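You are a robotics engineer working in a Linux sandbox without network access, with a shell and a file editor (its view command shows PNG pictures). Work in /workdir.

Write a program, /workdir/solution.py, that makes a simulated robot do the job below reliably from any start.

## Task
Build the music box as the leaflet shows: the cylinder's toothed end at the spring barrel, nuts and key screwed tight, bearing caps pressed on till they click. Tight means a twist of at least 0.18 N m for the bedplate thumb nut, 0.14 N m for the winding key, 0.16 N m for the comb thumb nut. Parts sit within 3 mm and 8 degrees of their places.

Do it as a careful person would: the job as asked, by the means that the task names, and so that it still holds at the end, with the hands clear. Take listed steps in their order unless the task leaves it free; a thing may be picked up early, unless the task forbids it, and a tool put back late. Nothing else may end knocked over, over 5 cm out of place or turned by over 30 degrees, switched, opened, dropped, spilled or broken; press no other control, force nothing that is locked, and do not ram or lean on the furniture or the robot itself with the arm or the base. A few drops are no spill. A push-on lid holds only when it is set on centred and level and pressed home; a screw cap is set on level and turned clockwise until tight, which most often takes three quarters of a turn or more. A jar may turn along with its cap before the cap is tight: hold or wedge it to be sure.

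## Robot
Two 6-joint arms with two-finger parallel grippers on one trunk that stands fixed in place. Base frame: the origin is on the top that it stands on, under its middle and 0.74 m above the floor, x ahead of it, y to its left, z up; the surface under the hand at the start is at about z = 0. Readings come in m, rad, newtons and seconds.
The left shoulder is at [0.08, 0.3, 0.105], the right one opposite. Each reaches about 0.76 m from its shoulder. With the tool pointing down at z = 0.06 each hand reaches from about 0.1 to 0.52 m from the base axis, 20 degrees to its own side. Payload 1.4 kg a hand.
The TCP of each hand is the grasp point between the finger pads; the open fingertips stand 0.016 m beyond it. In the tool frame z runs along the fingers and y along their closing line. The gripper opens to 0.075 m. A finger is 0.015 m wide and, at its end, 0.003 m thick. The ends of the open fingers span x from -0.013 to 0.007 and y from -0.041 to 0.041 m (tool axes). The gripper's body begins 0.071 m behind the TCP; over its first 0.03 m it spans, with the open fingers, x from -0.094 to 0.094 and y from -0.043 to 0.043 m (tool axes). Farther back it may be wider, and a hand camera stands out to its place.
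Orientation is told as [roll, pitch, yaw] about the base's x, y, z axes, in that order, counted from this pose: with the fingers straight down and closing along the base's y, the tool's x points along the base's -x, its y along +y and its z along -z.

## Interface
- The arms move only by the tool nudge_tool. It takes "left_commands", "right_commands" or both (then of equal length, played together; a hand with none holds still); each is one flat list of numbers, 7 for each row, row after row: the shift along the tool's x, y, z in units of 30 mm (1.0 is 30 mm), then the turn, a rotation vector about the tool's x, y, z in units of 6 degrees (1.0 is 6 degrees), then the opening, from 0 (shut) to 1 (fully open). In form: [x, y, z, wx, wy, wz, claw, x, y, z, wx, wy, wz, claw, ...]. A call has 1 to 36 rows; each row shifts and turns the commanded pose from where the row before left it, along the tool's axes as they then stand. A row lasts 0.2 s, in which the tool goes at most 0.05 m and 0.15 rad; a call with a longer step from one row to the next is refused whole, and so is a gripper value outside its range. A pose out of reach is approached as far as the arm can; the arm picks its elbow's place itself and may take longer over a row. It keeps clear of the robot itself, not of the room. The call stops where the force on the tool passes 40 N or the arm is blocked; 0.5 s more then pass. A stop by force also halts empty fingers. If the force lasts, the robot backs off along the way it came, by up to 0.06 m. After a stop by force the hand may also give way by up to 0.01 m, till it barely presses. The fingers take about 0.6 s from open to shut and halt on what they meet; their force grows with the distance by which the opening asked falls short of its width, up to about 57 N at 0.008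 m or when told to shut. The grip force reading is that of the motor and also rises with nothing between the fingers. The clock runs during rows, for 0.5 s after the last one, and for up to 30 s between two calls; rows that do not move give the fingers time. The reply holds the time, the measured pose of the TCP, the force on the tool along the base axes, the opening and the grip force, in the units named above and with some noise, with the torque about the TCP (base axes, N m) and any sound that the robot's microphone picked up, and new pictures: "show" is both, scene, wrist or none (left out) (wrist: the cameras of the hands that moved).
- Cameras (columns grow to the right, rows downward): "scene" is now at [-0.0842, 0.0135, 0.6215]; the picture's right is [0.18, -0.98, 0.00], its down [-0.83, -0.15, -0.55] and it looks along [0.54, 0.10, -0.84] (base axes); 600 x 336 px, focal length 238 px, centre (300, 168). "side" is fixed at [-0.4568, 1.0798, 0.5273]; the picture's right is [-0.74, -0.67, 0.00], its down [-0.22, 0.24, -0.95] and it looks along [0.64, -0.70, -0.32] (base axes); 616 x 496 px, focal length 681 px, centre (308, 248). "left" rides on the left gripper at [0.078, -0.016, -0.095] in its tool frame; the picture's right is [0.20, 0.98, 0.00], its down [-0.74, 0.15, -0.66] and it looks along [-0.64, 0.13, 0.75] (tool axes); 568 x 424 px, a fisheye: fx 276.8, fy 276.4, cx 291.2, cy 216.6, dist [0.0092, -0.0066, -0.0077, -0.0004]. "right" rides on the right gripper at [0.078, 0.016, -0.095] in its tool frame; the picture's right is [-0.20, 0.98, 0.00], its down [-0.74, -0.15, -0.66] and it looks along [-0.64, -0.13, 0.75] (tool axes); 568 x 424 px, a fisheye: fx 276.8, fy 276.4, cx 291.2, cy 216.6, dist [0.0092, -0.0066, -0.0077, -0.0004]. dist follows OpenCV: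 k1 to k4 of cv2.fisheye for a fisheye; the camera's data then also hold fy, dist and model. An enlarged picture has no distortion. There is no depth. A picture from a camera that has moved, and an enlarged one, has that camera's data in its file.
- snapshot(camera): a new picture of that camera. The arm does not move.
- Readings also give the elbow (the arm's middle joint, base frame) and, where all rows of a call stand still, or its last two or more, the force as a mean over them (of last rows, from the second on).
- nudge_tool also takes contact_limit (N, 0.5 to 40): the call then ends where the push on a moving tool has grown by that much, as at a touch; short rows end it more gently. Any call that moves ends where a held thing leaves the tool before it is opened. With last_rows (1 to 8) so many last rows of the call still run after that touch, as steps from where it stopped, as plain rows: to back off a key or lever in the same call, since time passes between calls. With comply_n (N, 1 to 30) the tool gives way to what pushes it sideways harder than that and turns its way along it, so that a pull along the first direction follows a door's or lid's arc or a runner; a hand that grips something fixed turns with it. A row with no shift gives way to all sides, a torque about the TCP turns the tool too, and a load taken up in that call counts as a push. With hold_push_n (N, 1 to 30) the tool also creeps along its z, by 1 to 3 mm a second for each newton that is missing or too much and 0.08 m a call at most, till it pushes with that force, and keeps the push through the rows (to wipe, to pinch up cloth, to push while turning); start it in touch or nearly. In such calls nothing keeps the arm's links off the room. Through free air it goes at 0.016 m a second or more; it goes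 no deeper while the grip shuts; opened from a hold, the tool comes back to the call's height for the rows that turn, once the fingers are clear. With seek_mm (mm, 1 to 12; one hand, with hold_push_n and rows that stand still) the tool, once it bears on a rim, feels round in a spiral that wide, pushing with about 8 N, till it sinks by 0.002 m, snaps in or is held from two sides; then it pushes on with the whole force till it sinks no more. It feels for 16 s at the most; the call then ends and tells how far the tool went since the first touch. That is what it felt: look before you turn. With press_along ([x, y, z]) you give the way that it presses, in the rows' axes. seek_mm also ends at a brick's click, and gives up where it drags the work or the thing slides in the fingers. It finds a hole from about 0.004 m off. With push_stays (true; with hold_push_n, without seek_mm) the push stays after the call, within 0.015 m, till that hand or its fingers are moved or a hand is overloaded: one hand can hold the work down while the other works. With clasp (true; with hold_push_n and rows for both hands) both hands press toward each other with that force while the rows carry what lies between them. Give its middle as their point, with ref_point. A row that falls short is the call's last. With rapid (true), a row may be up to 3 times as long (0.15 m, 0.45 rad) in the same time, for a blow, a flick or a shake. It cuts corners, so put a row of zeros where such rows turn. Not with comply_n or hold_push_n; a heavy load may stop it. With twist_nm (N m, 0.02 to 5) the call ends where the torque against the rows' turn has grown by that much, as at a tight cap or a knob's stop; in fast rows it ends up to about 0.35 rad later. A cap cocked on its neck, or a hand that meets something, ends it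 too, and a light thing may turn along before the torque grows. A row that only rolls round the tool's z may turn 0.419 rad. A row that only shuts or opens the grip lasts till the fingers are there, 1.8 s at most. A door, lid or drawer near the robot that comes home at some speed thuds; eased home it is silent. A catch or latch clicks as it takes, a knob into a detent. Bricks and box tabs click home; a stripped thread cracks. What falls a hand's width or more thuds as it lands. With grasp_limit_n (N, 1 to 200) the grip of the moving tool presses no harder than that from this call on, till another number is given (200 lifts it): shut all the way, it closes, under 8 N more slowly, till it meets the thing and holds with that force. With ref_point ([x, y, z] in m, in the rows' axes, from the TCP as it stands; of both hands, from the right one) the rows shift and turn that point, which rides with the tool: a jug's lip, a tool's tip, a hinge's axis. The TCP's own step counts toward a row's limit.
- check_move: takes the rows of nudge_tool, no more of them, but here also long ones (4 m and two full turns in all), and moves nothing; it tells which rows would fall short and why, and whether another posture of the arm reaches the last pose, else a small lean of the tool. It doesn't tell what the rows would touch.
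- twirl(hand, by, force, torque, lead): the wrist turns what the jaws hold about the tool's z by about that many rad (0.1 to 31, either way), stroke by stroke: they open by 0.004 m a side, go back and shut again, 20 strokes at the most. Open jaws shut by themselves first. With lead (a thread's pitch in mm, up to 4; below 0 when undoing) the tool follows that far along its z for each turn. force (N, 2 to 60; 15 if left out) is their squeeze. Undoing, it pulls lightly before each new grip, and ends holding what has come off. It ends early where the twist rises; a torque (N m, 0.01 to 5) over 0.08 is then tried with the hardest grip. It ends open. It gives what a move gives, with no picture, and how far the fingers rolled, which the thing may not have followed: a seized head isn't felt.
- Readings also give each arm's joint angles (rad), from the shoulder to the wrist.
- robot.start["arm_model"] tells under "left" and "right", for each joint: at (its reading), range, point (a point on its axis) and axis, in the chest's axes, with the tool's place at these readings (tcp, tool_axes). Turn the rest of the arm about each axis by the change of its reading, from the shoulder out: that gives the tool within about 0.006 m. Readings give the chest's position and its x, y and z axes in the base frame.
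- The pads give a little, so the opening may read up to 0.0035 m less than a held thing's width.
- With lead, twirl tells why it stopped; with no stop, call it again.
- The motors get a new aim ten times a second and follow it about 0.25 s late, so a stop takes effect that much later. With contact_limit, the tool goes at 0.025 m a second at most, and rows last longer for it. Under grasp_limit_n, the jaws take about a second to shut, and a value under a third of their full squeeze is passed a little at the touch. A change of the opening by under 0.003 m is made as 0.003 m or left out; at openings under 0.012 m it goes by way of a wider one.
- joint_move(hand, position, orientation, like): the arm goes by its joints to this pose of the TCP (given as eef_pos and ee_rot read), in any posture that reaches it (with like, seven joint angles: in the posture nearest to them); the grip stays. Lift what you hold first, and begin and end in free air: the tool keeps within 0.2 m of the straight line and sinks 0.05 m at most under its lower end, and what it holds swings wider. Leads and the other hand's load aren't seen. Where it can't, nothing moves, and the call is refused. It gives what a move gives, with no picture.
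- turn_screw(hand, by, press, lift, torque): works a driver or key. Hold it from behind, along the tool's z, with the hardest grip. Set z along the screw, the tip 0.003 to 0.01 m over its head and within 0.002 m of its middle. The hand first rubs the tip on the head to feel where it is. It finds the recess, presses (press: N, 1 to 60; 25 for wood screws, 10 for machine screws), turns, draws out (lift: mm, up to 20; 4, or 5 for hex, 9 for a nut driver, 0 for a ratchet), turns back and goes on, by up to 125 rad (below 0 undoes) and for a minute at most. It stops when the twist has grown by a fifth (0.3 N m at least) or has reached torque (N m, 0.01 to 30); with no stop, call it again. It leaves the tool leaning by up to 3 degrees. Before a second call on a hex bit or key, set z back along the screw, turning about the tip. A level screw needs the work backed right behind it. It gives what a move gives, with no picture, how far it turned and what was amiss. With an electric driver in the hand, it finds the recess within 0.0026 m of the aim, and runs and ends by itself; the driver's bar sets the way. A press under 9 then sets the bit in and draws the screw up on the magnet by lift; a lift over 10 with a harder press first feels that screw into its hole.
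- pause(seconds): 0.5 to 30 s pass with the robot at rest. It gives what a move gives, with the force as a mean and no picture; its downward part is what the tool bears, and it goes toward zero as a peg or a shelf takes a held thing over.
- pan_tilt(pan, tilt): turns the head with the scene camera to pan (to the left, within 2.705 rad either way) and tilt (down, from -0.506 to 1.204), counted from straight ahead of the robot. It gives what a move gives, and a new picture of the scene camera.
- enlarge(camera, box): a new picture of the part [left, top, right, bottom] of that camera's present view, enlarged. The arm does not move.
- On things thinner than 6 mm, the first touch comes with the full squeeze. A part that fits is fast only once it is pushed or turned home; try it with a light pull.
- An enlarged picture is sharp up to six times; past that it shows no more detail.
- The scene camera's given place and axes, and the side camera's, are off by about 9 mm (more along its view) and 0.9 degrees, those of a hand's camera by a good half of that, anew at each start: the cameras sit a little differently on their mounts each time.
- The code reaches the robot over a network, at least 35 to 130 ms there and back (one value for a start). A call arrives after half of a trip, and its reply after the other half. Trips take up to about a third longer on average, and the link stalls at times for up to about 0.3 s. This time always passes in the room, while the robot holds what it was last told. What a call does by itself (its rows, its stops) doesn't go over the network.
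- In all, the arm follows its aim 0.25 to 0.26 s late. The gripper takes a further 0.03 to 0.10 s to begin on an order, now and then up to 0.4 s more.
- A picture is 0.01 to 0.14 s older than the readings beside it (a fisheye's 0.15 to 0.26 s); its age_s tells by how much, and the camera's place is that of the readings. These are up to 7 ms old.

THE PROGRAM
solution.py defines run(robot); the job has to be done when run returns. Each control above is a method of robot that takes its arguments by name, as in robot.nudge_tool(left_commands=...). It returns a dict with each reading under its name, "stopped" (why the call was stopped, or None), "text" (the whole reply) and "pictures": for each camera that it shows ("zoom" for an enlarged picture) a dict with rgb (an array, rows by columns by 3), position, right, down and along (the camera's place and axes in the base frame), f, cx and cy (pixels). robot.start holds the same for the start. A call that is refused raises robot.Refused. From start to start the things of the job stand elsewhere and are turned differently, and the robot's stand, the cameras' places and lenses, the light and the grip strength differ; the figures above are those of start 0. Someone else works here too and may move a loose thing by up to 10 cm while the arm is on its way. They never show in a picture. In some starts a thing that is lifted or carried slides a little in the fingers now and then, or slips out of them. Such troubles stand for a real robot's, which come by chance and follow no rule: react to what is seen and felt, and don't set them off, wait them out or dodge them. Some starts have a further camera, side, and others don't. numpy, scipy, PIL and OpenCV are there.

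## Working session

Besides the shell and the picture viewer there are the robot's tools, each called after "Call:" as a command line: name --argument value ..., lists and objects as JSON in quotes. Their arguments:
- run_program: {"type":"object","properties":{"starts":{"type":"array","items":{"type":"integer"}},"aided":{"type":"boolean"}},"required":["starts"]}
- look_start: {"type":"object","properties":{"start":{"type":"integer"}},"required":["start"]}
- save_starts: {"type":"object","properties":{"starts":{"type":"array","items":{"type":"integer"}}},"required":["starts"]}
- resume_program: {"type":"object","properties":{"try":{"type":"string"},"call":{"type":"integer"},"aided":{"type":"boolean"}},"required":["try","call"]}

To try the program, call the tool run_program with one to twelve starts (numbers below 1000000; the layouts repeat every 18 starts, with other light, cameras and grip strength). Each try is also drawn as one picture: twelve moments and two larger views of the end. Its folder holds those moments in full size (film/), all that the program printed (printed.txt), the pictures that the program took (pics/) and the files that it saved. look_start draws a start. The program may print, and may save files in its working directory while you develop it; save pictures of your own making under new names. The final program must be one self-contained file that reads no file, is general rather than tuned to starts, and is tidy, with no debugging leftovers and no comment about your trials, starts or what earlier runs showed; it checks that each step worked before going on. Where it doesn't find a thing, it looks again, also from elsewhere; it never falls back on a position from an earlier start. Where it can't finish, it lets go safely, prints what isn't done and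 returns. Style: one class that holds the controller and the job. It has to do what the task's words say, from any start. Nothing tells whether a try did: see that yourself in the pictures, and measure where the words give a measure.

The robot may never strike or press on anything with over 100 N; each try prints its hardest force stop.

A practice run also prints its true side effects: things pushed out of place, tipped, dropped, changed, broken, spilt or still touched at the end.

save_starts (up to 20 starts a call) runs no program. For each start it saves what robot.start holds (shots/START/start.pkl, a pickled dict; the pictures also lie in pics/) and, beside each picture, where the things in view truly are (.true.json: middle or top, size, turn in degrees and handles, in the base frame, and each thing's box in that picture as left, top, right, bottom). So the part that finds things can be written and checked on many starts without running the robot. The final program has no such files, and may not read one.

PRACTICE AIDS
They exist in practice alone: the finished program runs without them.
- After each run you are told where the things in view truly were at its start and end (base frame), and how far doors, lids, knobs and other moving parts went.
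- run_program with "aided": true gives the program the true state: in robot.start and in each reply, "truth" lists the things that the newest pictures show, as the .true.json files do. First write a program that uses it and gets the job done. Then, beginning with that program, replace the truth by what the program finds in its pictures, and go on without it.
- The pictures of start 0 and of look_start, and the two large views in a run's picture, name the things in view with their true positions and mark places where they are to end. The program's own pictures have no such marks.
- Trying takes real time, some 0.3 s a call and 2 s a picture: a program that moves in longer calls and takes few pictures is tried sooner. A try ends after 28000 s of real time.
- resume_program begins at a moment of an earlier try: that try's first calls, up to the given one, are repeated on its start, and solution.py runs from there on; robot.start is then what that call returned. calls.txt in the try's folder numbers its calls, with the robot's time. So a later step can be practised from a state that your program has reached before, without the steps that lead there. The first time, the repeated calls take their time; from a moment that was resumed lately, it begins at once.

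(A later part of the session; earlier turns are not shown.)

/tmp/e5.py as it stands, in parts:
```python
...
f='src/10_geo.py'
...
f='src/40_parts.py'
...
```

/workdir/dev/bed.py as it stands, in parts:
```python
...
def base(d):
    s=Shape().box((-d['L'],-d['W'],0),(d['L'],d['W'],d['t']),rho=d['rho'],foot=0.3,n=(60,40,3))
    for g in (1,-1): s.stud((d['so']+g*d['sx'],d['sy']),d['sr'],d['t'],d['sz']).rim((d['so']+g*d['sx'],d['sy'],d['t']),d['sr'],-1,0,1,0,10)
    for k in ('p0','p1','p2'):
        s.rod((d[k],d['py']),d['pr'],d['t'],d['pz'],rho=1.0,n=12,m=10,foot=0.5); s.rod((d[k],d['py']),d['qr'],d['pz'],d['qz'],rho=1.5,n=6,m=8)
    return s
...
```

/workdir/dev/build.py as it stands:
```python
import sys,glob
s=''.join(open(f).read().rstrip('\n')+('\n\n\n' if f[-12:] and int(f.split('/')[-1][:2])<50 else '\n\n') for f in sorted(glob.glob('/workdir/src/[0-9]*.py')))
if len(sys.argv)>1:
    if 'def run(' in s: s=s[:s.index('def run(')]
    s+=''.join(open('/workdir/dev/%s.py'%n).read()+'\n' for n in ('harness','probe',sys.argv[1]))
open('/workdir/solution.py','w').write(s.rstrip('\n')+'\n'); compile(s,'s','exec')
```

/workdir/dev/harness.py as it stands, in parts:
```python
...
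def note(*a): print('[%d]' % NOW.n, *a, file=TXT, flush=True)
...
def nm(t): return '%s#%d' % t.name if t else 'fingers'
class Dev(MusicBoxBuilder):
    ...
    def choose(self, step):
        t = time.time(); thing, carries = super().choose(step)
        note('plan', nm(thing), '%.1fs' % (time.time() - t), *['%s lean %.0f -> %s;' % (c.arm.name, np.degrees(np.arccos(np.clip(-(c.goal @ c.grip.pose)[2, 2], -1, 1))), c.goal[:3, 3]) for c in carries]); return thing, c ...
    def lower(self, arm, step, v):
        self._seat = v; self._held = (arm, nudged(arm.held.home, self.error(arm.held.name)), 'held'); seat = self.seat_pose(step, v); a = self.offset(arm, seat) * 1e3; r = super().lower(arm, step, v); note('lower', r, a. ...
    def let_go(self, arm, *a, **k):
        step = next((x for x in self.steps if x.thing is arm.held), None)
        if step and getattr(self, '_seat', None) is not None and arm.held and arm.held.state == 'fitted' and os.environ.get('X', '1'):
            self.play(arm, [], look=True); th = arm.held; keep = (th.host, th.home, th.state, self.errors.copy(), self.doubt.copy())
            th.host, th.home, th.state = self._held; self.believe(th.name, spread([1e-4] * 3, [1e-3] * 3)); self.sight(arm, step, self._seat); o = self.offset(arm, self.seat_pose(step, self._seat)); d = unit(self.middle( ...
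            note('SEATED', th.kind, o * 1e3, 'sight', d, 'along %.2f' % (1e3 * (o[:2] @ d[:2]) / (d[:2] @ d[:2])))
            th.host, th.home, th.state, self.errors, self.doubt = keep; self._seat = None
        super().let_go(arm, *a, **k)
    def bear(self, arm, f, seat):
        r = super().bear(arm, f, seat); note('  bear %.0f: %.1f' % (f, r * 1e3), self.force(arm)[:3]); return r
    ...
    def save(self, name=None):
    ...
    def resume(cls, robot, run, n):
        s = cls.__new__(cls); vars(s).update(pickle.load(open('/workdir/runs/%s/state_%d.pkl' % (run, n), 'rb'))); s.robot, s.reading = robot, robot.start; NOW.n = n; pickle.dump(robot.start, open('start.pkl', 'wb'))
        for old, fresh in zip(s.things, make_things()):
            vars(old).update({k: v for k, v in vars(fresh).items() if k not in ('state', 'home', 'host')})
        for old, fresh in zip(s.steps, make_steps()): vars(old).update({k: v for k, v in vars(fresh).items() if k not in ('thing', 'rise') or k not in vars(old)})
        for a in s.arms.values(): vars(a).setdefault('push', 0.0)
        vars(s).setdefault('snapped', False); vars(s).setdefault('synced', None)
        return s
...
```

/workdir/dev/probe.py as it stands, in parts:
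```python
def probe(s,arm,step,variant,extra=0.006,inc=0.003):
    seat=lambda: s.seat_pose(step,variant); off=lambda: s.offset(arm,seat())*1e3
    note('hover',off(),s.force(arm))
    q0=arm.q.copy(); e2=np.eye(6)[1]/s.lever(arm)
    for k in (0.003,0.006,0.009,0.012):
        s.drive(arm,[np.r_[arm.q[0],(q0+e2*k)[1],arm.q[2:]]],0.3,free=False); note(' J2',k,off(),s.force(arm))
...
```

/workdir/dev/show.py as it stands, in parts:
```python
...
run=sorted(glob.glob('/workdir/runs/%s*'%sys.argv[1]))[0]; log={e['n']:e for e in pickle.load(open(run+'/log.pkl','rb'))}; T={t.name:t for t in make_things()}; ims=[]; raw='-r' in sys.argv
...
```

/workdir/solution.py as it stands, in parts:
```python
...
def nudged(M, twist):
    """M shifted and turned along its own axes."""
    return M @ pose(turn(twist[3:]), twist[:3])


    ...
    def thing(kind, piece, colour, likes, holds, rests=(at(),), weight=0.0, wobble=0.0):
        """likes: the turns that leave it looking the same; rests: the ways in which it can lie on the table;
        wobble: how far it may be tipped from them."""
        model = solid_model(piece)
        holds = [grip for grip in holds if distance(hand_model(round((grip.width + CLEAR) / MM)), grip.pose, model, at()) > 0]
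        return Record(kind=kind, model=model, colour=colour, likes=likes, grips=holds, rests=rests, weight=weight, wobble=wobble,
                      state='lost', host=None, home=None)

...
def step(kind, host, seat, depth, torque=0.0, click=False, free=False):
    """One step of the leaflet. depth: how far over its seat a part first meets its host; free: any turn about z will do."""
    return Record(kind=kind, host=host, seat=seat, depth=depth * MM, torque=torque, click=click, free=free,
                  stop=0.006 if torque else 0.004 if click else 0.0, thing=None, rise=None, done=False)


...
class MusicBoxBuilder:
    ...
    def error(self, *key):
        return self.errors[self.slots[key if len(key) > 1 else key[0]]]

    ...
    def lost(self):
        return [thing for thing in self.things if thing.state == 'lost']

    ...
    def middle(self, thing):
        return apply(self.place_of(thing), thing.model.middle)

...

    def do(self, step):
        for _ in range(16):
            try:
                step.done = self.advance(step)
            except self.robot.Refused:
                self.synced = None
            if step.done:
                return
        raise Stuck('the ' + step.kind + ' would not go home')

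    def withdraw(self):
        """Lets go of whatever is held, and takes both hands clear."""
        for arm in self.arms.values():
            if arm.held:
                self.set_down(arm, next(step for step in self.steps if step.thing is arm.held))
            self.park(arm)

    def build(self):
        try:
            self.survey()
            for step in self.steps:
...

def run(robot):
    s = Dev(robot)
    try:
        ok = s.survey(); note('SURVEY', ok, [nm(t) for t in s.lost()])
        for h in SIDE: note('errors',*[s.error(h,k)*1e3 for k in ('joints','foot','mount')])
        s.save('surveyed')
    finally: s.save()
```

```bash
cd /workdir && cat src/60_see.py
```

```text
    # ------------------------------------------------------------------------------------------------ seeing

    def zoom(self, eye, point, grain=0.0002):
        """An enlarged view around a point of the room, with about grain metres to a pixel there."""
        view, seen = eye.view, apply(inv(self.camera(eye)), point)
        half = view.size / 2 if eye is self.head else np.full(2, view.size[0] / 2)
        half = half / np.clip(np.linalg.norm(seen) / grain / view.focus[0], 1.6, 6)
        middle = np.clip(project(view, seen), half, view.size - half)
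        reply = self.call('enlarge', camera=eye.name, box=[float(v) for v in (*(middle - half), *(middle + half))])
        return make_view(reply['pictures']['zoom'])

    def blur(self, eye, thing):
        """How far a thing may be from where a camera expects it."""
        H = self.expect(eye, thing)[1][:3]
        return np.sqrt(np.trace(H @ self.doubt @ H.T))

    def cover(self, eye, thing):
        """The solids that may hide a thing from a camera, in that camera's frame."""
        back = inv(self.camera(eye))
        pieces = [placed(other.model, back @ self.place_of(other)) for other in self.things
                  if other is not thing and other.state != 'lost' and (other is not self.base or thing.state == 'loose')
                  and np.linalg.norm(self.place_of(other)[:3, 3] - self.place_of(thing)[:3, 3])
                  < other.model.radius + thing.model.radius + 0.05]
        return join(*pieces).solids + self.robot_solids(eye)

    def robot_solids(self, eye):
        """The robot's hands and links, in a camera's frame. A hand's own fingers also spoil the edges in front of them."""
        back, solids = inv(self.camera(eye)), []
        for arm in self.arms.values():
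            hand = placed(hand_model(round(self.width(arm) / MM)), back @ self.tool(arm)).solids
            joints = apply(back, forward(arm.name, arm.q)[1]) / MM
            links = [hull(np.vstack([a + LINK, b + LINK])).solids[0] for a, b in zip(joints[:3], joints[1:4])]
            if arm is eye:
                fingers = [apply(inv(self.mount(arm)), piece * MM) / MM for piece in hand_corners(self.width(arm) / MM)[:4]]
                hand, links = [hull(np.vstack([piece, 0.8 * piece])).solids[0] for piece in fingers] + hand[4:-1], links[:2]
            solids += hand + links
        return solids

    def search_fit(self, piece, view, seen, doubt, cover):
        """Fits a shape whose outline may lie many pixels from where it is expected."""
        reach = 3 * pixel_doubt(visible_edges(piece, seen, view, cover), doubt)[1].max(initial=0)
        best = fit_pose(piece, [view], seen, doubt, cover, reaches=(7, 4, 3, 2))
        if reach < 7 or best.share > 0.85:
            return best
        twists = np.random.default_rng(0).multivariate_normal(np.zeros(6), doubt, min(int(reach), 24))
        slid = [slide_search(piece, nudged(seen, twist), view, min(reach, 40), cover) for twist in [np.zeros(6), *twists]]
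        fits = [fit_pose(piece, [view], seen, doubt, cover, start, (8, 6, 4, 3, 2)) for _, start in sorted(slid, key=lambda s: -s[0])[:3]]
        return max([best, *fits], key=lambda fit: fit.share - 0.01 * fit.surprise ** 2)

    def measure(self, eye, thing, close=None, least=0.5):
        """Fits a thing (None: the fingers) in the camera's last picture, and in the enlarged one if that is given,
        and learns from it. False if it is not there."""
        seen, H = self.expect(eye, thing)
        piece = finger_edges(self.width(eye) / MM) if thing is None else thing.model
        cover = () if thing is None else self.cover(eye, thing)
        size = 0.04 if thing is None else thing.model.radius
        noise = spread([0.00015] * 3, [0.001 + 0.0002 / size] * 3)
        noise[:3, :3] += np.outer(*[inv(seen)[:3, 3] * (0.001 + 0.00005 / size)] * 2)
        doubt = H @ self.doubt @ H.T + noise
        fit = self.search_fit(piece, eye.view, seen, doubt, cover)
        if close is not None:
            fit = fit_pose(piece, [eye.view, close], seen, doubt, cover, fit.pose, (9, 6, 4, 3, 2))
        if fit.share < least or fit.count < 20 or fit.surprise > 7:
            return False
        self.learn(eye, thing, fit, noise)
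        return True

    def colours(self, eye, view):
        """The view's colours as they differ from the table's."""
        if view.tones is None:
            tones = np.log(cv2.GaussianBlur(np.asarray(view.rgb, np.float32), (0, 0), 0.7) + 4)
            view.tones = np.dstack([tones[..., 0] - tones[..., 1], tones[..., 2] - tones[..., 1], tones[..., 1]])
        if eye.name not in self.table_colour:
            points = apply(inv(self.camera(eye)), TABLE[40:130:2, 60:340:2].reshape(-1, 3))
            tones = pick_colours(view.tones, project(view, points[in_picture(view, points)]))
            self.table_colour[eye.name] = np.median(tones[np.argsort(tones @ [1, 0.3, 0])[:len(tones) // 3]], axis=0)
        return view.tones - np.float32(self.table_colour[eye.name])

    def likeness(self, eye, view, colour):
        """How likely each pixel is to have this colour (None: the table's)."""
        if colour not in view.likeness:
            tones = self.colours(eye, view)
            bare = np.exp(-0.5 * np.square((tones - np.float32([0, 0, -0.1])) / np.float32([0.05, 0.07, 0.4])).sum(-1))
            if colour is None:
                view.likeness[colour] = bare / (bare + 0.03)
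            else:
                middle, sigma = np.float32(COLOURS[colour])
                own = np.exp(-0.5 * np.square((tones - middle) / sigma).sum(-1))
                view.likeness[colour] = own / (own + 2 * bare + 0.01)
        return view.likeness[colour]

    def overlap(self, eye, view, thing, seen, cover):
        """How well a thing's silhouette at seen agrees with the patch of its colour, and how much of it is bare table."""
        model, centre = thing.model, inv(seen)[:3, 3]
        pixels = project(view, apply(seen, model.points))
        margin = 0.2 * np.ptp(pixels, axis=0).min()
        grid = np.stack(np.meshgrid(*np.linspace(pixels.min(0) - margin, pixels.max(0) + margin, 44).T), -1).reshape(-1, 2)
        sights = rays(view, grid) * (np.linalg.norm(centre) + model.radius)
        inside = hidden(model.solids, apply(inv(seen), sights), centre, 0)
        shown = in_picture(view, sights, 1) & ~hidden(cover, unit(sights) * np.linalg.norm(centre), np.zeros(3), 0)
        own, bare = (pick_colours(self.likeness(eye, view, colour), grid) * shown for colour in (thing.colour, None))
        spill = own[~inside].sum() * (4 if 'bell' in thing.kind else 1)
        return own[inside].sum() / ((inside & shown).sum() + spill + 0.3 * (inside & ~shown).sum() + 1), bare[inside].mean()

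    def wrong_way(self, eye, view, thing, seen):
        """Whether a cylinder shows its black disc at the other end; its outline is nearly the same both ways."""
        ring, black = spin(0, np.arange(12) * np.pi / 6) @ [0.054, 0.015, 0], self.likeness(eye, view, 'black')
        right, left = (pick_colours(black, project(view, apply(seen, ring * [side, 1, 1]))).mean() for side in (1, -1))
        return thing.kind == 'cylinder' and left > right

    def try_spot(self, eye, view, thing, spot, rest):
        """The best fit of a thing that lies on the table at about spot, with its quality."""
        back, model = inv(self.camera(eye)), thing.model
        middle = apply(rest, model.middle) * [1, 1, 0]
        grain = np.linalg.norm(apply(back, spot)) / view.focus[0]
        blur = float(np.clip(round(max(0.0015, 0.02 * model.radius) / grain), 1, 4))
        fold = (thing.likes[:, :3, :3] @ rest[2, :3] @ rest[2, :3] > 0.999).sum()
        count = int(2 * np.pi * model.radius / (3 * blur * grain * fold)) + 1
        starts = [back @ pose(turn(Z * yaw), spot * [1, 1, 0]) @ shifted(rest, -middle)
                  for yaw in np.arange(count) * 2 * np.pi / fold / count]
        cover = [s for s in self.known_solids(eye) if hidden([s], apply(back, spot)[None], np.zeros(3), model.radius)[0]]
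        slid = [slide_search(model, M, view, min(0.008 + 0.4 * model.radius, 0.05) / grain, cover, blur) for M in starts]
        axes, fits = adjoint(pose(rest[:3, :3].T)), []
        doubt = axes @ spread(0.005, 0.005, 0.003, 0.03, 0.03, 0.15) @ axes.T + spread([0] * 5, thing.wobble)
        starts = [start for _, start in sorted(slid, key=lambda s: -s[0])[:3]]
        if fold == 1:
            starts.append(slide_search(model, starts[0] @ reversal(thing, rest), view, 0.03 / grain, cover, blur)[1])
        for start in starts:
            fit = fit_pose(model, [view], back @ self.laid_down(eye, thing, start), doubt, cover, reaches=(int(3 * blur) + 2, 4, 3, 2))
            fit.quality = fit.share * self.overlap(eye, view, thing, fit.pose, cover)[0] * (fit.count > 15)
            fit.quality *= 0.5 if self.wrong_way(eye, view, thing, fit.pose) else 1
            fits.append(fit)
        return max(fits, key=lambda fit: fit.quality)

    def laid_down(self, eye, thing, seen):
        """The pose in which a thing rests on the table on the line of sight through seen."""
        C = self.camera(eye)
        M, sight = resting(thing, C @ seen), C[:3, :3] @ seen[:3, 3]
        return pose(M[:3, :3], C[:3, 3] + sight * (M[2, 3] - C[2, 3]) / sight[2])

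    def known_solids(self, eye, without=()):
        """The robot and all that has been found, in a camera's frame."""
        back = inv(self.camera(eye))
        return join(*[placed(piece.model, back @ piece.place) for piece in self.world(without)]).solids + self.robot_solids(eye)

    def peaks(self, eye, view, values, size, least):
        """The places on the table, best first, at which a view has a patch of high values that nothing known accounts for."""
        cells = TABLE + 0.011 * Z
        seen = apply(inv(self.camera(eye)), cells)
        amount = np.float32(pick_colours(values, project(view, seen)) * in_picture(view, seen, 2))
        some = amount > 0.1
        amount[some] *= ~hidden(self.known_solids(eye), seen[some], np.zeros(3), 0.012 if eye is self.head else 0.005)
        middle, around = (cv2.GaussianBlur(amount, (0, 0), share * size / CELL) for share in (0.3, 1.2))
        amount = (middle - 1.4 * around) * self.table_top()
        best = (amount == cv2.dilate(amount, np.ones((7, 7)))) & (amount > least)
        return cells[best][np.argsort(-amount[best])]

    def table_top(self):
        """Which cells lie well within the outline of all the bare table that has been seen."""
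        bare = cv2.morphologyEx((self.table_map > 0.6).astype(np.uint8), cv2.MORPH_OPEN, np.ones((9, 9)))
        return bare.any() and cv2.erode(cv2.fillConvexPoly(bare, cv2.convexHull(cv2.findNonZero(bare)), 1), np.ones((7, 7)))

    def sightings(self, eye, view, thing, near=None):
        """Fits of a thing where a view shows its colour: at the likeliest places, or at the one by near."""
        size = np.prod(np.ptp(thing.model.points, axis=0)) ** (1 / 3)
        spots = self.peaks(eye, view, self.likeness(eye, view, thing.colour), size, 0.06)
        spots = spots[:3] if near is None else spots[np.linalg.norm(spots - near, axis=1) < thing.model.radius + 0.005][:1]
        return [self.try_spot(eye, view, thing, spot, rest) for spot in spots for rest in thing.rests]

    def note_found(self, eye, thing, fit):
        self.put(thing, self.laid_down(eye, thing, fit.pose), 0.03, 0.2)
        self.learn(eye, thing, fit, spread([0.001] * 3, [0.01 + 0.001 / thing.model.radius] * 3))

    def in_sight(self, eye, thing):
        """Whether a camera's last picture should show a thing well."""
        seen = apply(inv(self.camera(eye)), self.middle(thing)[None])
        return (in_picture(eye.view, seen, 25)[0] and (eye is self.head or np.linalg.norm(seen) < 0.45)
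                and not hidden(self.known_solids(eye, [thing]), seen, np.zeros(3), 0.01)[0])

    def recheck(self, eye):
        """Measures the loose things whose place a camera knows only roughly, and gives up those that have gone."""
        for thing in self.things:
            if thing.state == 'loose' and self.in_sight(eye, thing):
                rough = self.blur(eye, thing) > 0.007
                if not (rough and self.measure(eye, thing, self.zoom(eye, self.middle(thing), 0.0005), 0.6)):
                    if self.overlap(eye, eye.view, thing, self.expect(eye, thing)[0], self.robot_solids(eye))[1] > 0.75:
                        thing.state = 'lost'

    def fit_leaflet(self):
        """Finds where the leaflet stands behind the base."""
        base, cover = self.expect(self.head, self.base)[0], self.robot_solids(self.head)
        for x in range(-180, 181, 40):
            fit = self.search_fit(LEAFLET_SHEET, self.head.view, base @ at(x, 165, -6), spread(0.015, 0.02, 0.004, 0.015, 0.01, 0.04), cover)
            if fit.share > self.leaflet.share and fit.count > 70:
                self.leaflet = Record(pose=inv(base) @ fit.pose, share=fit.share)

    def scan(self, eye):
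        """Looks for the lost things in a camera's last picture, enlarging whatever is not accounted for."""
        seen, bare = apply(inv(self.camera(eye)), TABLE), self.likeness(eye, eye.view, None)
        self.table_map = np.maximum(self.table_map, pick_colours(bare, project(eye.view, seen)) * in_picture(eye.view, seen))
        self.recheck(eye)
        for thing in (self.base, self.bedplate):
            if thing.state == 'lost':
                fit = max(self.sightings(eye, eye.view, thing), key=lambda fit: fit.quality, default=None)
                if fit and fit.quality > GOOD_FIT:
                    self.note_found(eye, thing, fit)
        if self.base.state == 'lost':
            return
        if eye is self.head and self.leaflet.share < 0.8:
            self.fit_leaflet()
        lost, found = [thing for thing in self.lost() if thing is not self.bedplate], []
        if not lost:
            return
        for blob in self.peaks(eye, eye.view, 1 - bare, 0.022, 0.18)[:40]:
            if any(clearance(solids, blob) < 0.012 for solids, _ in found):
                continue
            close = self.zoom(eye, blob, 0.0005)
            fits = {kind: fit for kind in {thing.kind for thing in lost}
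                    for fit in sorted(self.sightings(eye, close, self.first(kind), blob), key=lambda fit: fit.quality)}
            kind = max(fits, key=lambda kind: fits[kind].quality, default=None)
            if kind and fits[kind].quality > GOOD_FIT:
                found.append((placed(self.first(kind).model, self.camera(eye) @ fits[kind].pose).solids, fits))
        qualities = np.array([[fits[thing.kind].quality if thing.kind in fits else 0 for thing in lost] for _, fits in found])
        for row, column in zip(*linear_sum_assignment(qualities.reshape(-1, len(lost)) ** 2, True)):
            if qualities[row, column] > max(GOOD_FIT, 0.85 * qualities[row].max()):
                self.note_found(eye, lost[column], found[row][1][lost[column].kind])

    def lost(self):
        return [thing for thing in self.things if thing.state == 'lost']

    def looks(self):
        """Takes one picture of the table after another, each from somewhere else, and gives the camera each time."""
        for swings, pans in (((1.3, 0.6), (0.55, -0.45)), ((-0.1, -0.9), (0.9, 0.05, -0.8)), ((1.7, 1.0, 0.3, -0.5), (0.3,))):
            for arm in self.arms.values():
                self.park(arm)
            for pan in pans:
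                self.call('pan_tilt', pan=pan, tilt=0.95)
                yield self.head
            for arm in self.arms.values():
                self.clear_way(arm)
                for swing, lean in itertools.product(np.multiply(swings, SIDE[arm.name]), (0.4, -0.25)):
                    arm.opening = 1.0
                    if self.travel(arm, tool_pose(arm_foot(arm.name) + (0.29 + 0.1 * lean) * heading(swing) + 0.17 * Z, swing, lean), True):
                        yield arm

    def find(self, things):
        """Looks round until none of the things is lost. False if some are not found."""
        looks = self.looks()
        while any(thing.state == 'lost' for thing in things):
            eye = next(looks, None)
            if eye is None:
                return False
            self.scan(eye)
        return True

    def viewpoints(self, arm, point, distances, leans=(-0.3, 0.0, 0.3, 0.55), margin=0.03, rise=0.3):
        """Reachable tool poses, with their joint readings, from which the hand's camera sees point above its fingers."""
        toward = np.arctan2(*(point - arm_foot(arm.name))[1::-1])
        poses = []
        for yaw, lean, far in itertools.product(toward + np.linspace(-1.8, 1.8, 13), leans, distances):
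            G = tool_pose(np.zeros(3), yaw, lean)
            poses.append(shifted(G, point - apply(G @ self.mount(arm), unit(np.array([0, -rise, 1])) * far)))
        poses, world = np.array(poses), self.world()
        joints = self.joints_for(arm, poses)
        return [(G, q) for G, q in zip(poses, joints)
                if G[2, 3] > 0.1 and comfort(arm.name, q) > 0.08 and self.room(arm, G, world) > margin]

    def calibrate(self, arm):
        """Looks at the base from several sides, until the arm's errors are known."""
        middle = apply(self.place_of(self.base), [0, 0, 0.03])
        options = self.viewpoints(arm, middle, (0.26, 0.32, 0.4), margin=0.045)
        for roll, pitch in ((0, 0.3), (-1.3, 0), (1.3, 0), (0, -0.3), (0.7, 0.55), (-0.7, 0.55)):
            def cost(option):
                G, q = option
                return abs(q[5] - roll) + abs(q[1:4].sum() - np.pi + pitch) + 8 * np.linalg.norm(G[:3, 3] - middle)
            if options and self.travel(arm, options.pop(int(np.argmin([cost(option) for option in options])))[0], look=True):
                self.measure(arm, None, self.zoom(arm, apply(self.tool(arm), [0, 0, -0.01])) if roll == 0 else None, 0.7)
                if self.measure(arm, self.base):
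                    self.scan(arm)
```

```bash
cd /workdir && python3 - <<'E'
import re
s=open('dev/harness.py').read()
a=s.index("    def let_go(self, arm, *a, **k):"); b=s.index("    def bear(self, arm, f, seat):")
s=s[:a]+"""    def do(self, step):
        k = [i for i, x in enumerate(self.steps) if x is step][0]
        if step.done: return
        self.save('before %d %s' % (k, step.kind)); NOW.tag = step.kind; super().do(step); note('DONE', k, step.kind)
    def advance(self, step):
        note('ADVANCE', step.kind, 'clock %.0f' % self.reading['clock']); return super().advance(step)
    def survey(self):
        if self.base.state == 'lost': super().survey()
        note('SURVEY lost', [nm(t) for t in self.lost()])
    def set_down(self, arm, step):
        note('set down', nm(arm.held)); super().set_down(arm, step)
    def inspect(self, step):
        r = super().inspect(step); note('INSPECT', r, step.thing.state); return r
    def screw(self, step):
        r = super().screw(step); note('SCREW', r, 'rise %.2f' % (step.rise * 1e3)); return r
    def failed(self, arm, G):
        import traceback; note('FAILED', [(f.name, f.lineno) for f in traceback.extract_stack()[-3:-1]]); return super().failed(arm, G)
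    def line_up(self, *a):
        r = super().line_up(*a); note('line_up', r); return r
"""+s[b:]
s=s.replace("self._seat = v; self._held = (arm, nudged(arm.held.home, self.error(arm.held.name)), 'held'); ","")
s=s.replace("if k not in ('thing', 'rise') or","if k not in ('thing', 'rise', 'done') or")
s=s.replace("'plan', nm(thing), '%.1fs'","'plan', nm(thing), (self.middle(thing) * 100).round(0), '%.1fs'")
open('dev/harness.py','w').write(s)
open('dev/probe.py','w').write('')
open('dev/x_full.py','w').write('''def run(robot):
    s = Dev(robot)
    try: s.build()
    except Exception:
        import traceback; note('CRASH', traceback.format_exc()); raise
    finally: s.save('end')
''')
E
python3 dev/build.py x_full && wc solution.py && cat dev/ed.py dev/show.py
```

```text
  1990  13815 112839 solution.py
def sub(path, old, new):
    path='/workdir/src/'+path if not path.startswith(('src','dev','/')) else path
    s=open(path).read(); assert s.count(old)==1,(path,old,s.count(old)); open(path,'w').write(s.replace(old,new))
def between(path, a, b, new):
    path='/workdir/src/'+path if not path.startswith(('src','dev','/')) else path
    s=open(path).read(); i=s.index(a); j=s.index(b,i) if b else len(s); open(path,'w').write(s[:i]+new+s[j:])
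"""show.py run n1 n2 ... [-k kinds] : pictures of those calls with model overlays"""
from lib import *
run=sorted(glob.glob('/workdir/runs/%s*'%sys.argv[1]))[0]; log={e['n']:e for e in pickle.load(open(run+'/log.pkl','rb'))}; T={t.name:t for t in make_things()}; ims=[]; raw='-r' in sys.argv
size=int(os.environ.get('S',568))
for n in [int(a) for a in sys.argv[2:] if a.isdigit()]:
    e=log[n]
    for c in e['pics']:
        v=load(run,e,c); k=n
        while c=='zoom' and not [x for x in log[k]['pics'] if x!='zoom']: k-=1
        eye=e['kw']['camera'] if c=='zoom' else c
        if eye not in e['cam']: continue
        last=log[max(j for j in log if j<=n and 'left_eef_pos' in log[j])]
        items=[(T[a].model,inv(e['cam'][eye])@M) for a,(st,M) in e['things'].items()]
        cov=placed(hand_model(round(last[eye+'_grip_width']*1e3)),inv(e['mount'][eye])).solids[:-1] if eye in SIDE else []
        im=np.ascontiguousarray(v.rgb[...,::-1])
        for j,(p,M) in enumerate([] if raw else items):
            S=visible_edges(p,M,v,cov+[x for i,(q,N) in enumerate(items) if i!=j for x in placed(q,N).solids])
            for (u,w),d in zip(S.pixels-0.5,S.across): cv2.line(im,(int(16*(u-d[1]*1.5)),int(16*(w+d[0]*1.5))),(int(16*(u+d[1]*1.5)),int(16*(w-d[0]*1.5))),[(0,0,255),(255,255,0),(255,0,255),(0,255,255)][j%4],1,cv2.LINE_AA,4)
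        if eye in SIDE: im=np.ascontiguousarray(im[::-1,::-1])
        im=cv2.resize(im,None,fx=size/im.shape[1],fy=size/im.shape[1],interpolation=cv2.INTER_AREA)
        cv2.putText(im,str(n),(4,16),0,0.55,(255,255,255),2); ims.append(im)
cv2.imwrite('/workdir/dev/m1.png',montage(ims,int(os.environ.get('C',3))))
```

Call:
run_program --starts '[200,207,211]'

```text
start 200: the program ran to its end; ended at 1613 s after 1330 calls; force stops 0; side effects: none; picture: runs/041_start200/film.png
truly, at the start (base frame, m): bedplate middle [0.466, 0.588, 0.026], turned -89.0 degrees; spring barrel middle [0.36, 0.69, 0.012], turned 152.0 degrees; pinned cylinder middle [0.538, -0.002, 0.018], turned -99.0 degrees; steel comb middle [0.231, 0.108, 0.006], turned 84.0 degrees; governor middle [0.42, -0.018, 0.024], turned -27.0 degrees; governor fan middle [0.274, -0.048, 0.007], turned 111.0 degrees; large bell middle [0.436, -0.137, 0.013], turned 30.0 degrees; middle bell middle [0.125, -0.037, 0.013], turned 169.0 degrees; small bell middle [0.629, -0.151, 0.013], turned -136.0 degrees; bedplate thumb nut middle [0.26, 0.46, 0.009], turned 62.0 degrees; bedplate thumb nut middle [0.32, 0.464, 0.009], turned -122.0 degrees; winding key middle [0.233, 0.554, 0.007], turned 4.0 degrees; bearing cap middle [0.314, 0.528, 0.008], turned -3.0 degrees; bearing cap middle [0.229, 0.716, 0.008], turned 23.0 degrees; comb thumb nut middle [0.476, 0.085, 0.009], turned 112.0 degrees; comb thumb nut middle [0.346, -0.231, 0.009], turned 65.0 degrees
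truly, at the end (base frame, m): bedplate middle [0.376, 0.28, 0.055], turned -90.0 degrees; spring barrel middle [0.403, 0.381, 0.046], turned 66.0 degrees; pinned cylinder middle [0.389, 0.28, 0.058], turned -90.0 degrees; steel comb middle [0.349, 0.281, 0.063], turned -90.0 degrees; governor middle [0.402, 0.179, 0.058], turned -90.0 degrees; governor fan middle [0.402, 0.179, 0.071], turned 135.0 degrees; large bell middle [0.436, -0.137, 0.013], turned 30.0 degrees; middle bell middle [0.125, -0.037, 0.013], turned 169.0 degrees; small bell middle [0.629, -0.151, 0.013], turned -136.0 degrees; bedplate thumb nut middle [0.338, 0.18, 0.043], turned 154.0 degrees; bedplate thumb nut middle [0.338, 0.38, 0.043], turned -153.0 degrees; winding key middle [0.298, 0.526, 0.014], turned -68.0 degrees; bearing cap middle [0.389, 0.346, 0.076], turned -91.0 degrees; bearing cap middle [0.389, 0.214, 0.076], turned -89.0 degrees; comb thumb nut middle [0.339, 0.317, 0.078], turned 135.0 degrees; comb thumb nut middle [0.339, 0.243, 0.078], turned 93.0 degrees
Stopped: the key was not found
Not done: key, large bell, middle bell, small bell

start 207: the program ran to its end; ended at 1635 s after 1191 calls; force stops 0; side effects: none; picture: runs/041_start207/film.png
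truly, at the start (base frame, m): bedplate middle [0.453, 0.291, 0.026], turned -87.0 degrees; spring barrel middle [0.331, 0.438, 0.012], turned 23.0 degrees; pinned cylinder middle [0.625, -0.335, 0.018], turned -161.0 degrees; steel comb middle [0.421, -0.263, 0.006], turned -76.0 degrees; governor middle [0.45, -0.42, 0.024], turned 179.0 degrees; governor fan middle [0.301, -0.241, 0.007], turned -153.0 degrees; large bell middle [0.517, -0.507, 0.013], turned 15.0 degrees; middle bell middle [0.237, -0.005, 0.013], turned 45.0 degrees; small bell middle [0.499, -0.288, 0.013], turned 23.0 degrees; bedplate thumb nut middle [0.332, 0.162, 0.009], turned -97.0 degrees; bedplate thumb nut middle [0.287, 0.294, 0.009], turned 112.0 degrees; winding key middle [0.156, 0.171, 0.007], turned 24.0 degrees; bearing cap middle [0.218, 0.184, 0.008], turned -119.0 degrees; bearing cap middle [0.232, 0.253, 0.008], turned 107.0 degrees; comb thumb nut middle [0.522, -0.368, 0.009], turned 66.0 degrees; comb thumb nut middle [0.319, -0.436, 0.009], turned 150.0 degrees
truly, at the end (base frame, m): bedplate middle [0.374, -0.019, 0.055], turned -90.0 degrees; spring barrel middle [0.4, 0.082, 0.046], turned -24.0 degrees; pinned cylinder middle [0.387, -0.018, 0.058], turned -90.0 degrees; steel comb middle [0.347, -0.018, 0.063], turned -90.0 degrees; governor middle [0.401, -0.119, 0.058], turned 0.0 degrees; governor fan middle [0.4, -0.119, 0.071], turned 105.0 degrees; large bell middle [0.517, -0.507, 0.013], turned 15.0 degrees; middle bell middle [0.237, -0.005, 0.013], turned 45.0 degrees; small bell middle [0.499, -0.288, 0.013], turned 23.0 degrees; bedplate thumb nut middle [0.337, 0.08, 0.043], turned -113.0 degrees; bedplate thumb nut middle [0.338, -0.12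, 0.043], turned -13.0 degrees; winding key middle [0.375, 0.2, 0.014], turned 91.0 degrees; bearing cap middle [0.387, 0.047, 0.076], turned -91.0 degrees; bearing cap middle [0.387, -0.085, 0.076], turned 91.0 degrees; comb thumb nut middle [0.337, -0.056, 0.078], turned 98.0 degrees; comb thumb nut middle [0.337, 0.018, 0.078], turned -137.0 degrees
Stopped: the key was not found
Not done: key, large bell, middle bell, small bell

start 211: the program ran to its end; ended at 1604 s after 1076 calls; force stops 0; side effects: none; picture: runs/041_start211/film.png
truly, at the start (base frame, m): bedplate middle [0.47, 0.385, 0.026], turned -90.0 degrees; spring barrel middle [0.325, 0.488, 0.012], turned -151.0 degrees; pinned cylinder middle [0.495, -0.203, 0.018], turned -83.0 degrees; steel comb middle [0.388, -0.162, 0.006], turned -110.0 degrees; governor middle [0.208, -0.264, 0.024], turned 76.0 degrees; governor fan middle [0.156, 0.028, 0.007], turned -105.0 degrees; large bell middle [0.313, -0.282, 0.013], turned -112.0 degrees; middle bell middle [0.593, -0.409, 0.013], turned -107.0 degrees; small bell middle [0.228, 0.009, 0.013], turned 158.0 degrees; bedplate thumb nut middle [0.358, 0.271, 0.009], turned 93.0 degrees; bedplate thumb nut middle [0.291, 0.421, 0.009], turned -2.0 degrees; winding key middle [0.269, 0.277, 0.007], turned -102.0 degrees; bearing cap middle [0.216, 0.346, 0.008], turned -38.0 degrees; bearing cap middle [0.171, 0.442, 0.008], turned -92.0 degrees; comb thumb nut middle [0.411, -0.312, 0.009], turned 144.0 degrees; comb thumb nut middle [0.409, -0.422, 0.009], turned 104.0 degrees
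truly, at the end (base frame, m): bedplate middle [0.374, 0.081, 0.055], turned -90.0 degrees; spring barrel middle [0.401, 0.181, 0.046], turned -9.0 degrees; pinned cylinder middle [0.386, 0.081, 0.058], turned -90.0 degrees; steel comb middle [0.347, 0.081, 0.063], turned -90.0 degrees; governor middle [0.4, -0.02, 0.058], turned 90.0 degrees; governor fan middle [0.4, -0.02, 0.071], turned -150.0 degrees; large bell middle [0.462, 0.142, 0.088], turned -59.0 degrees; middle bell middle [0.462, 0.08, 0.088], turned -48.0 degrees; small bell middle [0.462, 0.024, 0.088], turned -171.0 degrees; bedplate thumb nut middle [0.338, 0.18, 0.043], turned 80.0 degrees; bedplate thumb nut middle [0.337, -0.02, 0.043], turned 74.0 degrees; winding key middle [0.401, 0.182, 0.073], turned -105.0 degrees; bearing cap middle [0.387, 0.015, 0.076], turned -90.0 degrees; bearing cap middle [0.387, 0.147, 0.076], turned 90.0 degrees; comb thumb nut middle [0.337, 0.118, 0.078], turned -159.0 degrees; comb thumb nut middle [0.337, 0.044, 0.078], turned 14.0 degrees
The music box is built.
```

```bash
cd /workdir
for r in 200 207; do echo == $r; grep -n "CHECKPOINT" runs/041_start$r/trace.txt | tr '\n' ';' | sed 's/CHECKPOINT before//g'; echo; awk '/before 12 key/{f=1} f' runs/041_start$r/trace.txt | grep -v "see . b[ae]" | head -50; done
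```

```text
== 200
50:[170]  0 bedplate clock 100.3 real 231;73:[200]  1 bedplate nut clock 152.6 real 290;146:[282]  2 bedplate nut clock 305.3 real 487;223:[363]  3 cylinder clock 465.2 real 713;249:[388]  4 cap clock 505.5 real 763;283:[428]  5 cap clock 557.9 real 832;311:[455]  6 comb clock 601.0 real 885;341:[485]  7 comb nut clock 644.8 real 936;425:[575]  8 comb nut clock 812.3 real 1204;501:[652]  9 governor clock 979.7 real 1473;531:[690]  10 barrel clock 1027.2 real 1530;573:[759]  11 fan clock 1101.2 real 1626;607:[795]  12 key clock 1150.5 real 1685;709:[1330] CHECKPOINT end clock 1613.2 real 2352;
[795] CHECKPOINT before 12 key clock 1150.5 real 1685
[795] ADVANCE key clock 1150
[795] plan key#7 [23. 56.  1.] 1.3s left lean 41 -> [0.15 0.62 0.  ]; left lean 10 -> [0.4  0.38 0.06];
[797]   MISS left key#7 share 0.52 n 134
[801]   see l key#7 0.50 n134 s1.3 [ -0.6   5.9  -2.  -24.6  50.9   0.1]
[801] FOUND left key#7 0.38 [23.16 56.24]
[801] FAILED [('take', 1956), ('take', 1482)]
[801] took False 0.0576 [0.9 0.1 1.8]
[801] ADVANCE key clock 1159
[801] plan key#7 [23. 56.  1.] 1.3s left lean 41 -> [0.15 0.62 0.  ]; left lean 10 -> [0.4  0.38 0.06];
[803]   see l key#7 0.60 n268 s1.8 [  0.7  -3.4   0.4  -6.1 -38.7   4.4]
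[805]   see l key#7 0.65 n263 s1.0 [ 0.4 -0.3  0.6 -4.9 -5.2 -0.1]
[806]   settle 1 calls 0.1 [-0.1 -0.3  0.3]
[808]   settle 1 calls 0.6 [ 0.7 -0.  -1.2]
[812]   see l key#7 0.72 n203 s1.2 [ -0.1   1.1  -0.2 -20.1  -5.5  -6.9]
[812] took True 0.0408 [-0.1 -0.2 -3.7]
[812] ADVANCE key clock 1175
[814]   see l key#7 0.70 n203 s0.5 [-0.   0.2  0.  -2.9 -0.5 -4.2]
[814] set down key#7
[816]   MISS left key#7 share 0.33 n 101
[816]   MISS left key#7 share 0.44 n 102
[816]   MISS left key#7 share 0.48 n 120
[840] TEXT heard: thud
[845] TRAVEL FAILED left [13.09 55.53 17.  ]
[854] TRAVEL FAILED left [27.87 44.96 17.  ]
[857] TRAVEL FAILED right [ 13.09 -55.53  17.  ]
[859] TRAVEL FAILED right [ 27.87 -44.96  17.  ]
[903] TRAVEL FAILED left [32.37 27.35 17.  ]
[912] TRAVEL FAILED left [22.47  9.24 17.  ]
[916]   see r large bell#14 0.74 n180 s1.4 [-5.7 -3.7 -3.5 -3.2  4.5  2.6]
[925] TRAVEL FAILED right [ 32.37 -27.35  17.  ]
[939]   see r key#7 0.57 n139 s1.8 [-0.   0.1 -0.  28.9 82.7  0. ]
[939] FOUND right key#7 0.37 [12.09 45.87]
[939] plan key#7 [12. 46.  1.] 1.3s left lean 20 -> [0.31 0.52 0.01]; left lean 55 -> [0.3  0.53 0.  ]; left lean 10 -> [0.4  0.38 0.06];
[943]   see l key#7 0.61 n243 s1.8 [-3.5 -3.1 -1.2 -0.8  8.7 18.2]
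[945]   see l key#7 0.70 n274 s1.5 [-0.4  0.1 -0.1  9.9 40.5 -6.4]
[945]   settle 0 calls 0.9 [ 1.3 -0.2  4.4]
[947]   settle 1 calls 0.9 [ 0.4  1.1 -0.3]
[951]   see l key#7 0.51 n232 s2.0 [  0.6   1.6  -2.1  48.3  41.5 -10.8]
[951] took True 0.0406 [ 1.  -0.3 -3. ]
[951] ADVANCE key clock 1292
[953]   see l key#7 0.53 n234 s0.6 [-0.1  0.1 -0.3  2.1 -2.7 -3.3]
[953] set down key#7
[954] TEXT stopped in row 6 (left hand): the held thing left the tool; the commanded pose is now the measured one
[956] TRAVEL FAILED left [28.93 53.52  3.54]
[956] FAILED [('set_down', 1938), ('set_down', 1697)]
[987] TRAVEL FAILED left [13.09 55.53 17.  ]
[996] TRAVEL FAILED left [27.87 44.96 17.  ]
[999] TRAVEL FAILED right [ 13.09 -55.53  17.  ]
[1001] TRAVEL FAILED right [ 27.87 -44.96  17.  ]
== 207
60:[75]  0 bedplate clock 93.8 real 126;88:[116]  1 bedplate nut clock 149.5 real 194;160:[203]  2 bedplate nut clock 305.3 real 399;236:[293]  3 cylinder clock 471.7 real 617;324:[456]  4 cap clock 704.9 real 978;405:[531]  5 cap clock 803.0 real 1132;437:[569]  6 comb clock 851.8 real 1190;468:[612]  7 comb nut clock 907.5 real 1250;558:[707]  8 comb nut clock 1094.1 real 1548;640:[792]  9 governor clock 1261.8 real 1803;670:[827]  10 barrel clock 1311.4 real 1862;696:[851]  11 fan clock 1345.9 real 1903;725:[880]  12 key clock 1387.9 real 1951;781:[1191] CHECKPOINT end clock 1634.7 real 2328;
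[880] CHECKPOINT before 12 key clock 1387.9 real 1951
[880] ADVANCE key clock 1388
[880] plan key#7 [14. 17.  1.] 1.4s left lean 55 -> [0.24 0.05 0.  ]; left lean 0 -> [0.39 0.08 0.06];
[884]   see l key#7 0.75 n256 s2.3 [ -1.5   3.    1.3  21.6 -32.4 -16.6]
[886]   see l key#7 0.70 n252 s1.6 [-0.3  0.8  1.2  8.1 -7.8 -3.1]
[886]   settle 0 calls 0.9 [-0.1 -0.6  4.6]
[888]   settle 1 calls 0.8 [-1.  -0.3 -0.2]
[892]   see l key#7 0.58 n202 s1.0 [  0.2   0.4  -0.3 -19.2  -0.1  -6.2]
[892] took True 0.0406 [-1.6 -0.6 -3.3]
[892] ADVANCE key clock 1409
[894]   see l key#7 0.61 n194 s0.3 [ 0.   0.  -0.1 -1.6 -4.6  0.9]
[894] set down key#7
[896]   see l key#7 0.70 n204 s0.9 [-0.3  0.  -0.   6.1 -2.2 -4.4]
[897]   settle 1 calls 0.4 [-0.4 -0.9 -0.2]
[901]   see l key#7 0.81 n252 s0.4 [-1.9  0.   0.2  1.1 -1.  -7.4]
[901] plan key#7 [36. 20.  1.] 0.0s left lean 0 -> [0.39 0.08 0.06];
[903]   MISS left key#7 share 0.44 n 143
[910] FAILED [('take', 1956), ('take', 1482)]
[910] took False 0.0298 [-5.2  1.1 -2. ]
[910] ADVANCE key clock 1431
[927] TRAVEL FAILED left [13.09 55.53 17.  ]
[932] TRAVEL FAILED left [27.87 44.96 17.  ]
[936] TRAVEL FAILED right [ 13.09 -55.53  17.  ]
[944] TRAVEL FAILED right [ 27.87 -44.96  17.  ]
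[960]   MISS scene large bell#14 share 0.18 n 92
[960] GONE scene small bell#16
[973]   see s small bell#16 0.93 n92 s0.2 [-0.2  0.1  0.2 -3.6 -3.9  0. ]
[973] FOUND scene small bell#16 0.57 [ 49.86 -27.45]
[984] TRAVEL FAILED left [32.37 27.35 17.  ]
[1001]   see l key#7 0.49 n68 s1.0 [ 1.3 -1.8 -0.9 13.5 22.1 -0. ]
[1001] FOUND left key#7 0.35 [ 48.44 -28.76]
[1001] plan key#7 [ 48. -29.   1.] 1.4s right lean 20 -> [ 0.39 -0.27  0.01]; right lean 55 -> [0.21 0.08 0.  ]; left lean 0 -> [0.39 0.08 0.06];
[1005]   MISS right key#7 share 0.29 n 111
[1015] FAILED [('take', 1956), ('take', 1482)]
[1015] took False 0.0579 [-7.2  0.8 -1.6]
[1015] ADVANCE key clock 1504
[1017] GONE scene small bell#16
[1024]   see s small bell#16 0.95 n93 s0.3 [-0.2  0.1  0.3 -3.6  5.8  0. ]
[1024] FOUND scene small bell#16 0.58 [ 48.45 -29.16]
[1037] TRAVEL FAILED left [13.09 55.53 17.  ]
[1043] TRAVEL FAILED left [27.87 44.96 17.  ]
[1047] TRAVEL FAILED right [ 13.09 -55.53  17.  ]
[1055] TRAVEL FAILED right [ 27.87 -44.96  17.  ]
[1072]   MISS scene large bell#14 share 0.21 n 92
[1096] TRAVEL FAILED left [32.37 27.35 17.  ]
[1114] TRAVEL FAILED left [22.47  9.24 17.  ]
[1127] TRAVEL FAILED right [ 32.37 -27.35  17.  ]
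[1136] TRAVEL FAILED right [22.47 -9.24 17.  ]
[1146] TRAVEL FAILED left [ 2.59 56.28 17.  ]
[1150] TRAVEL FAILED left [20.32 52.3  17.  ]
```

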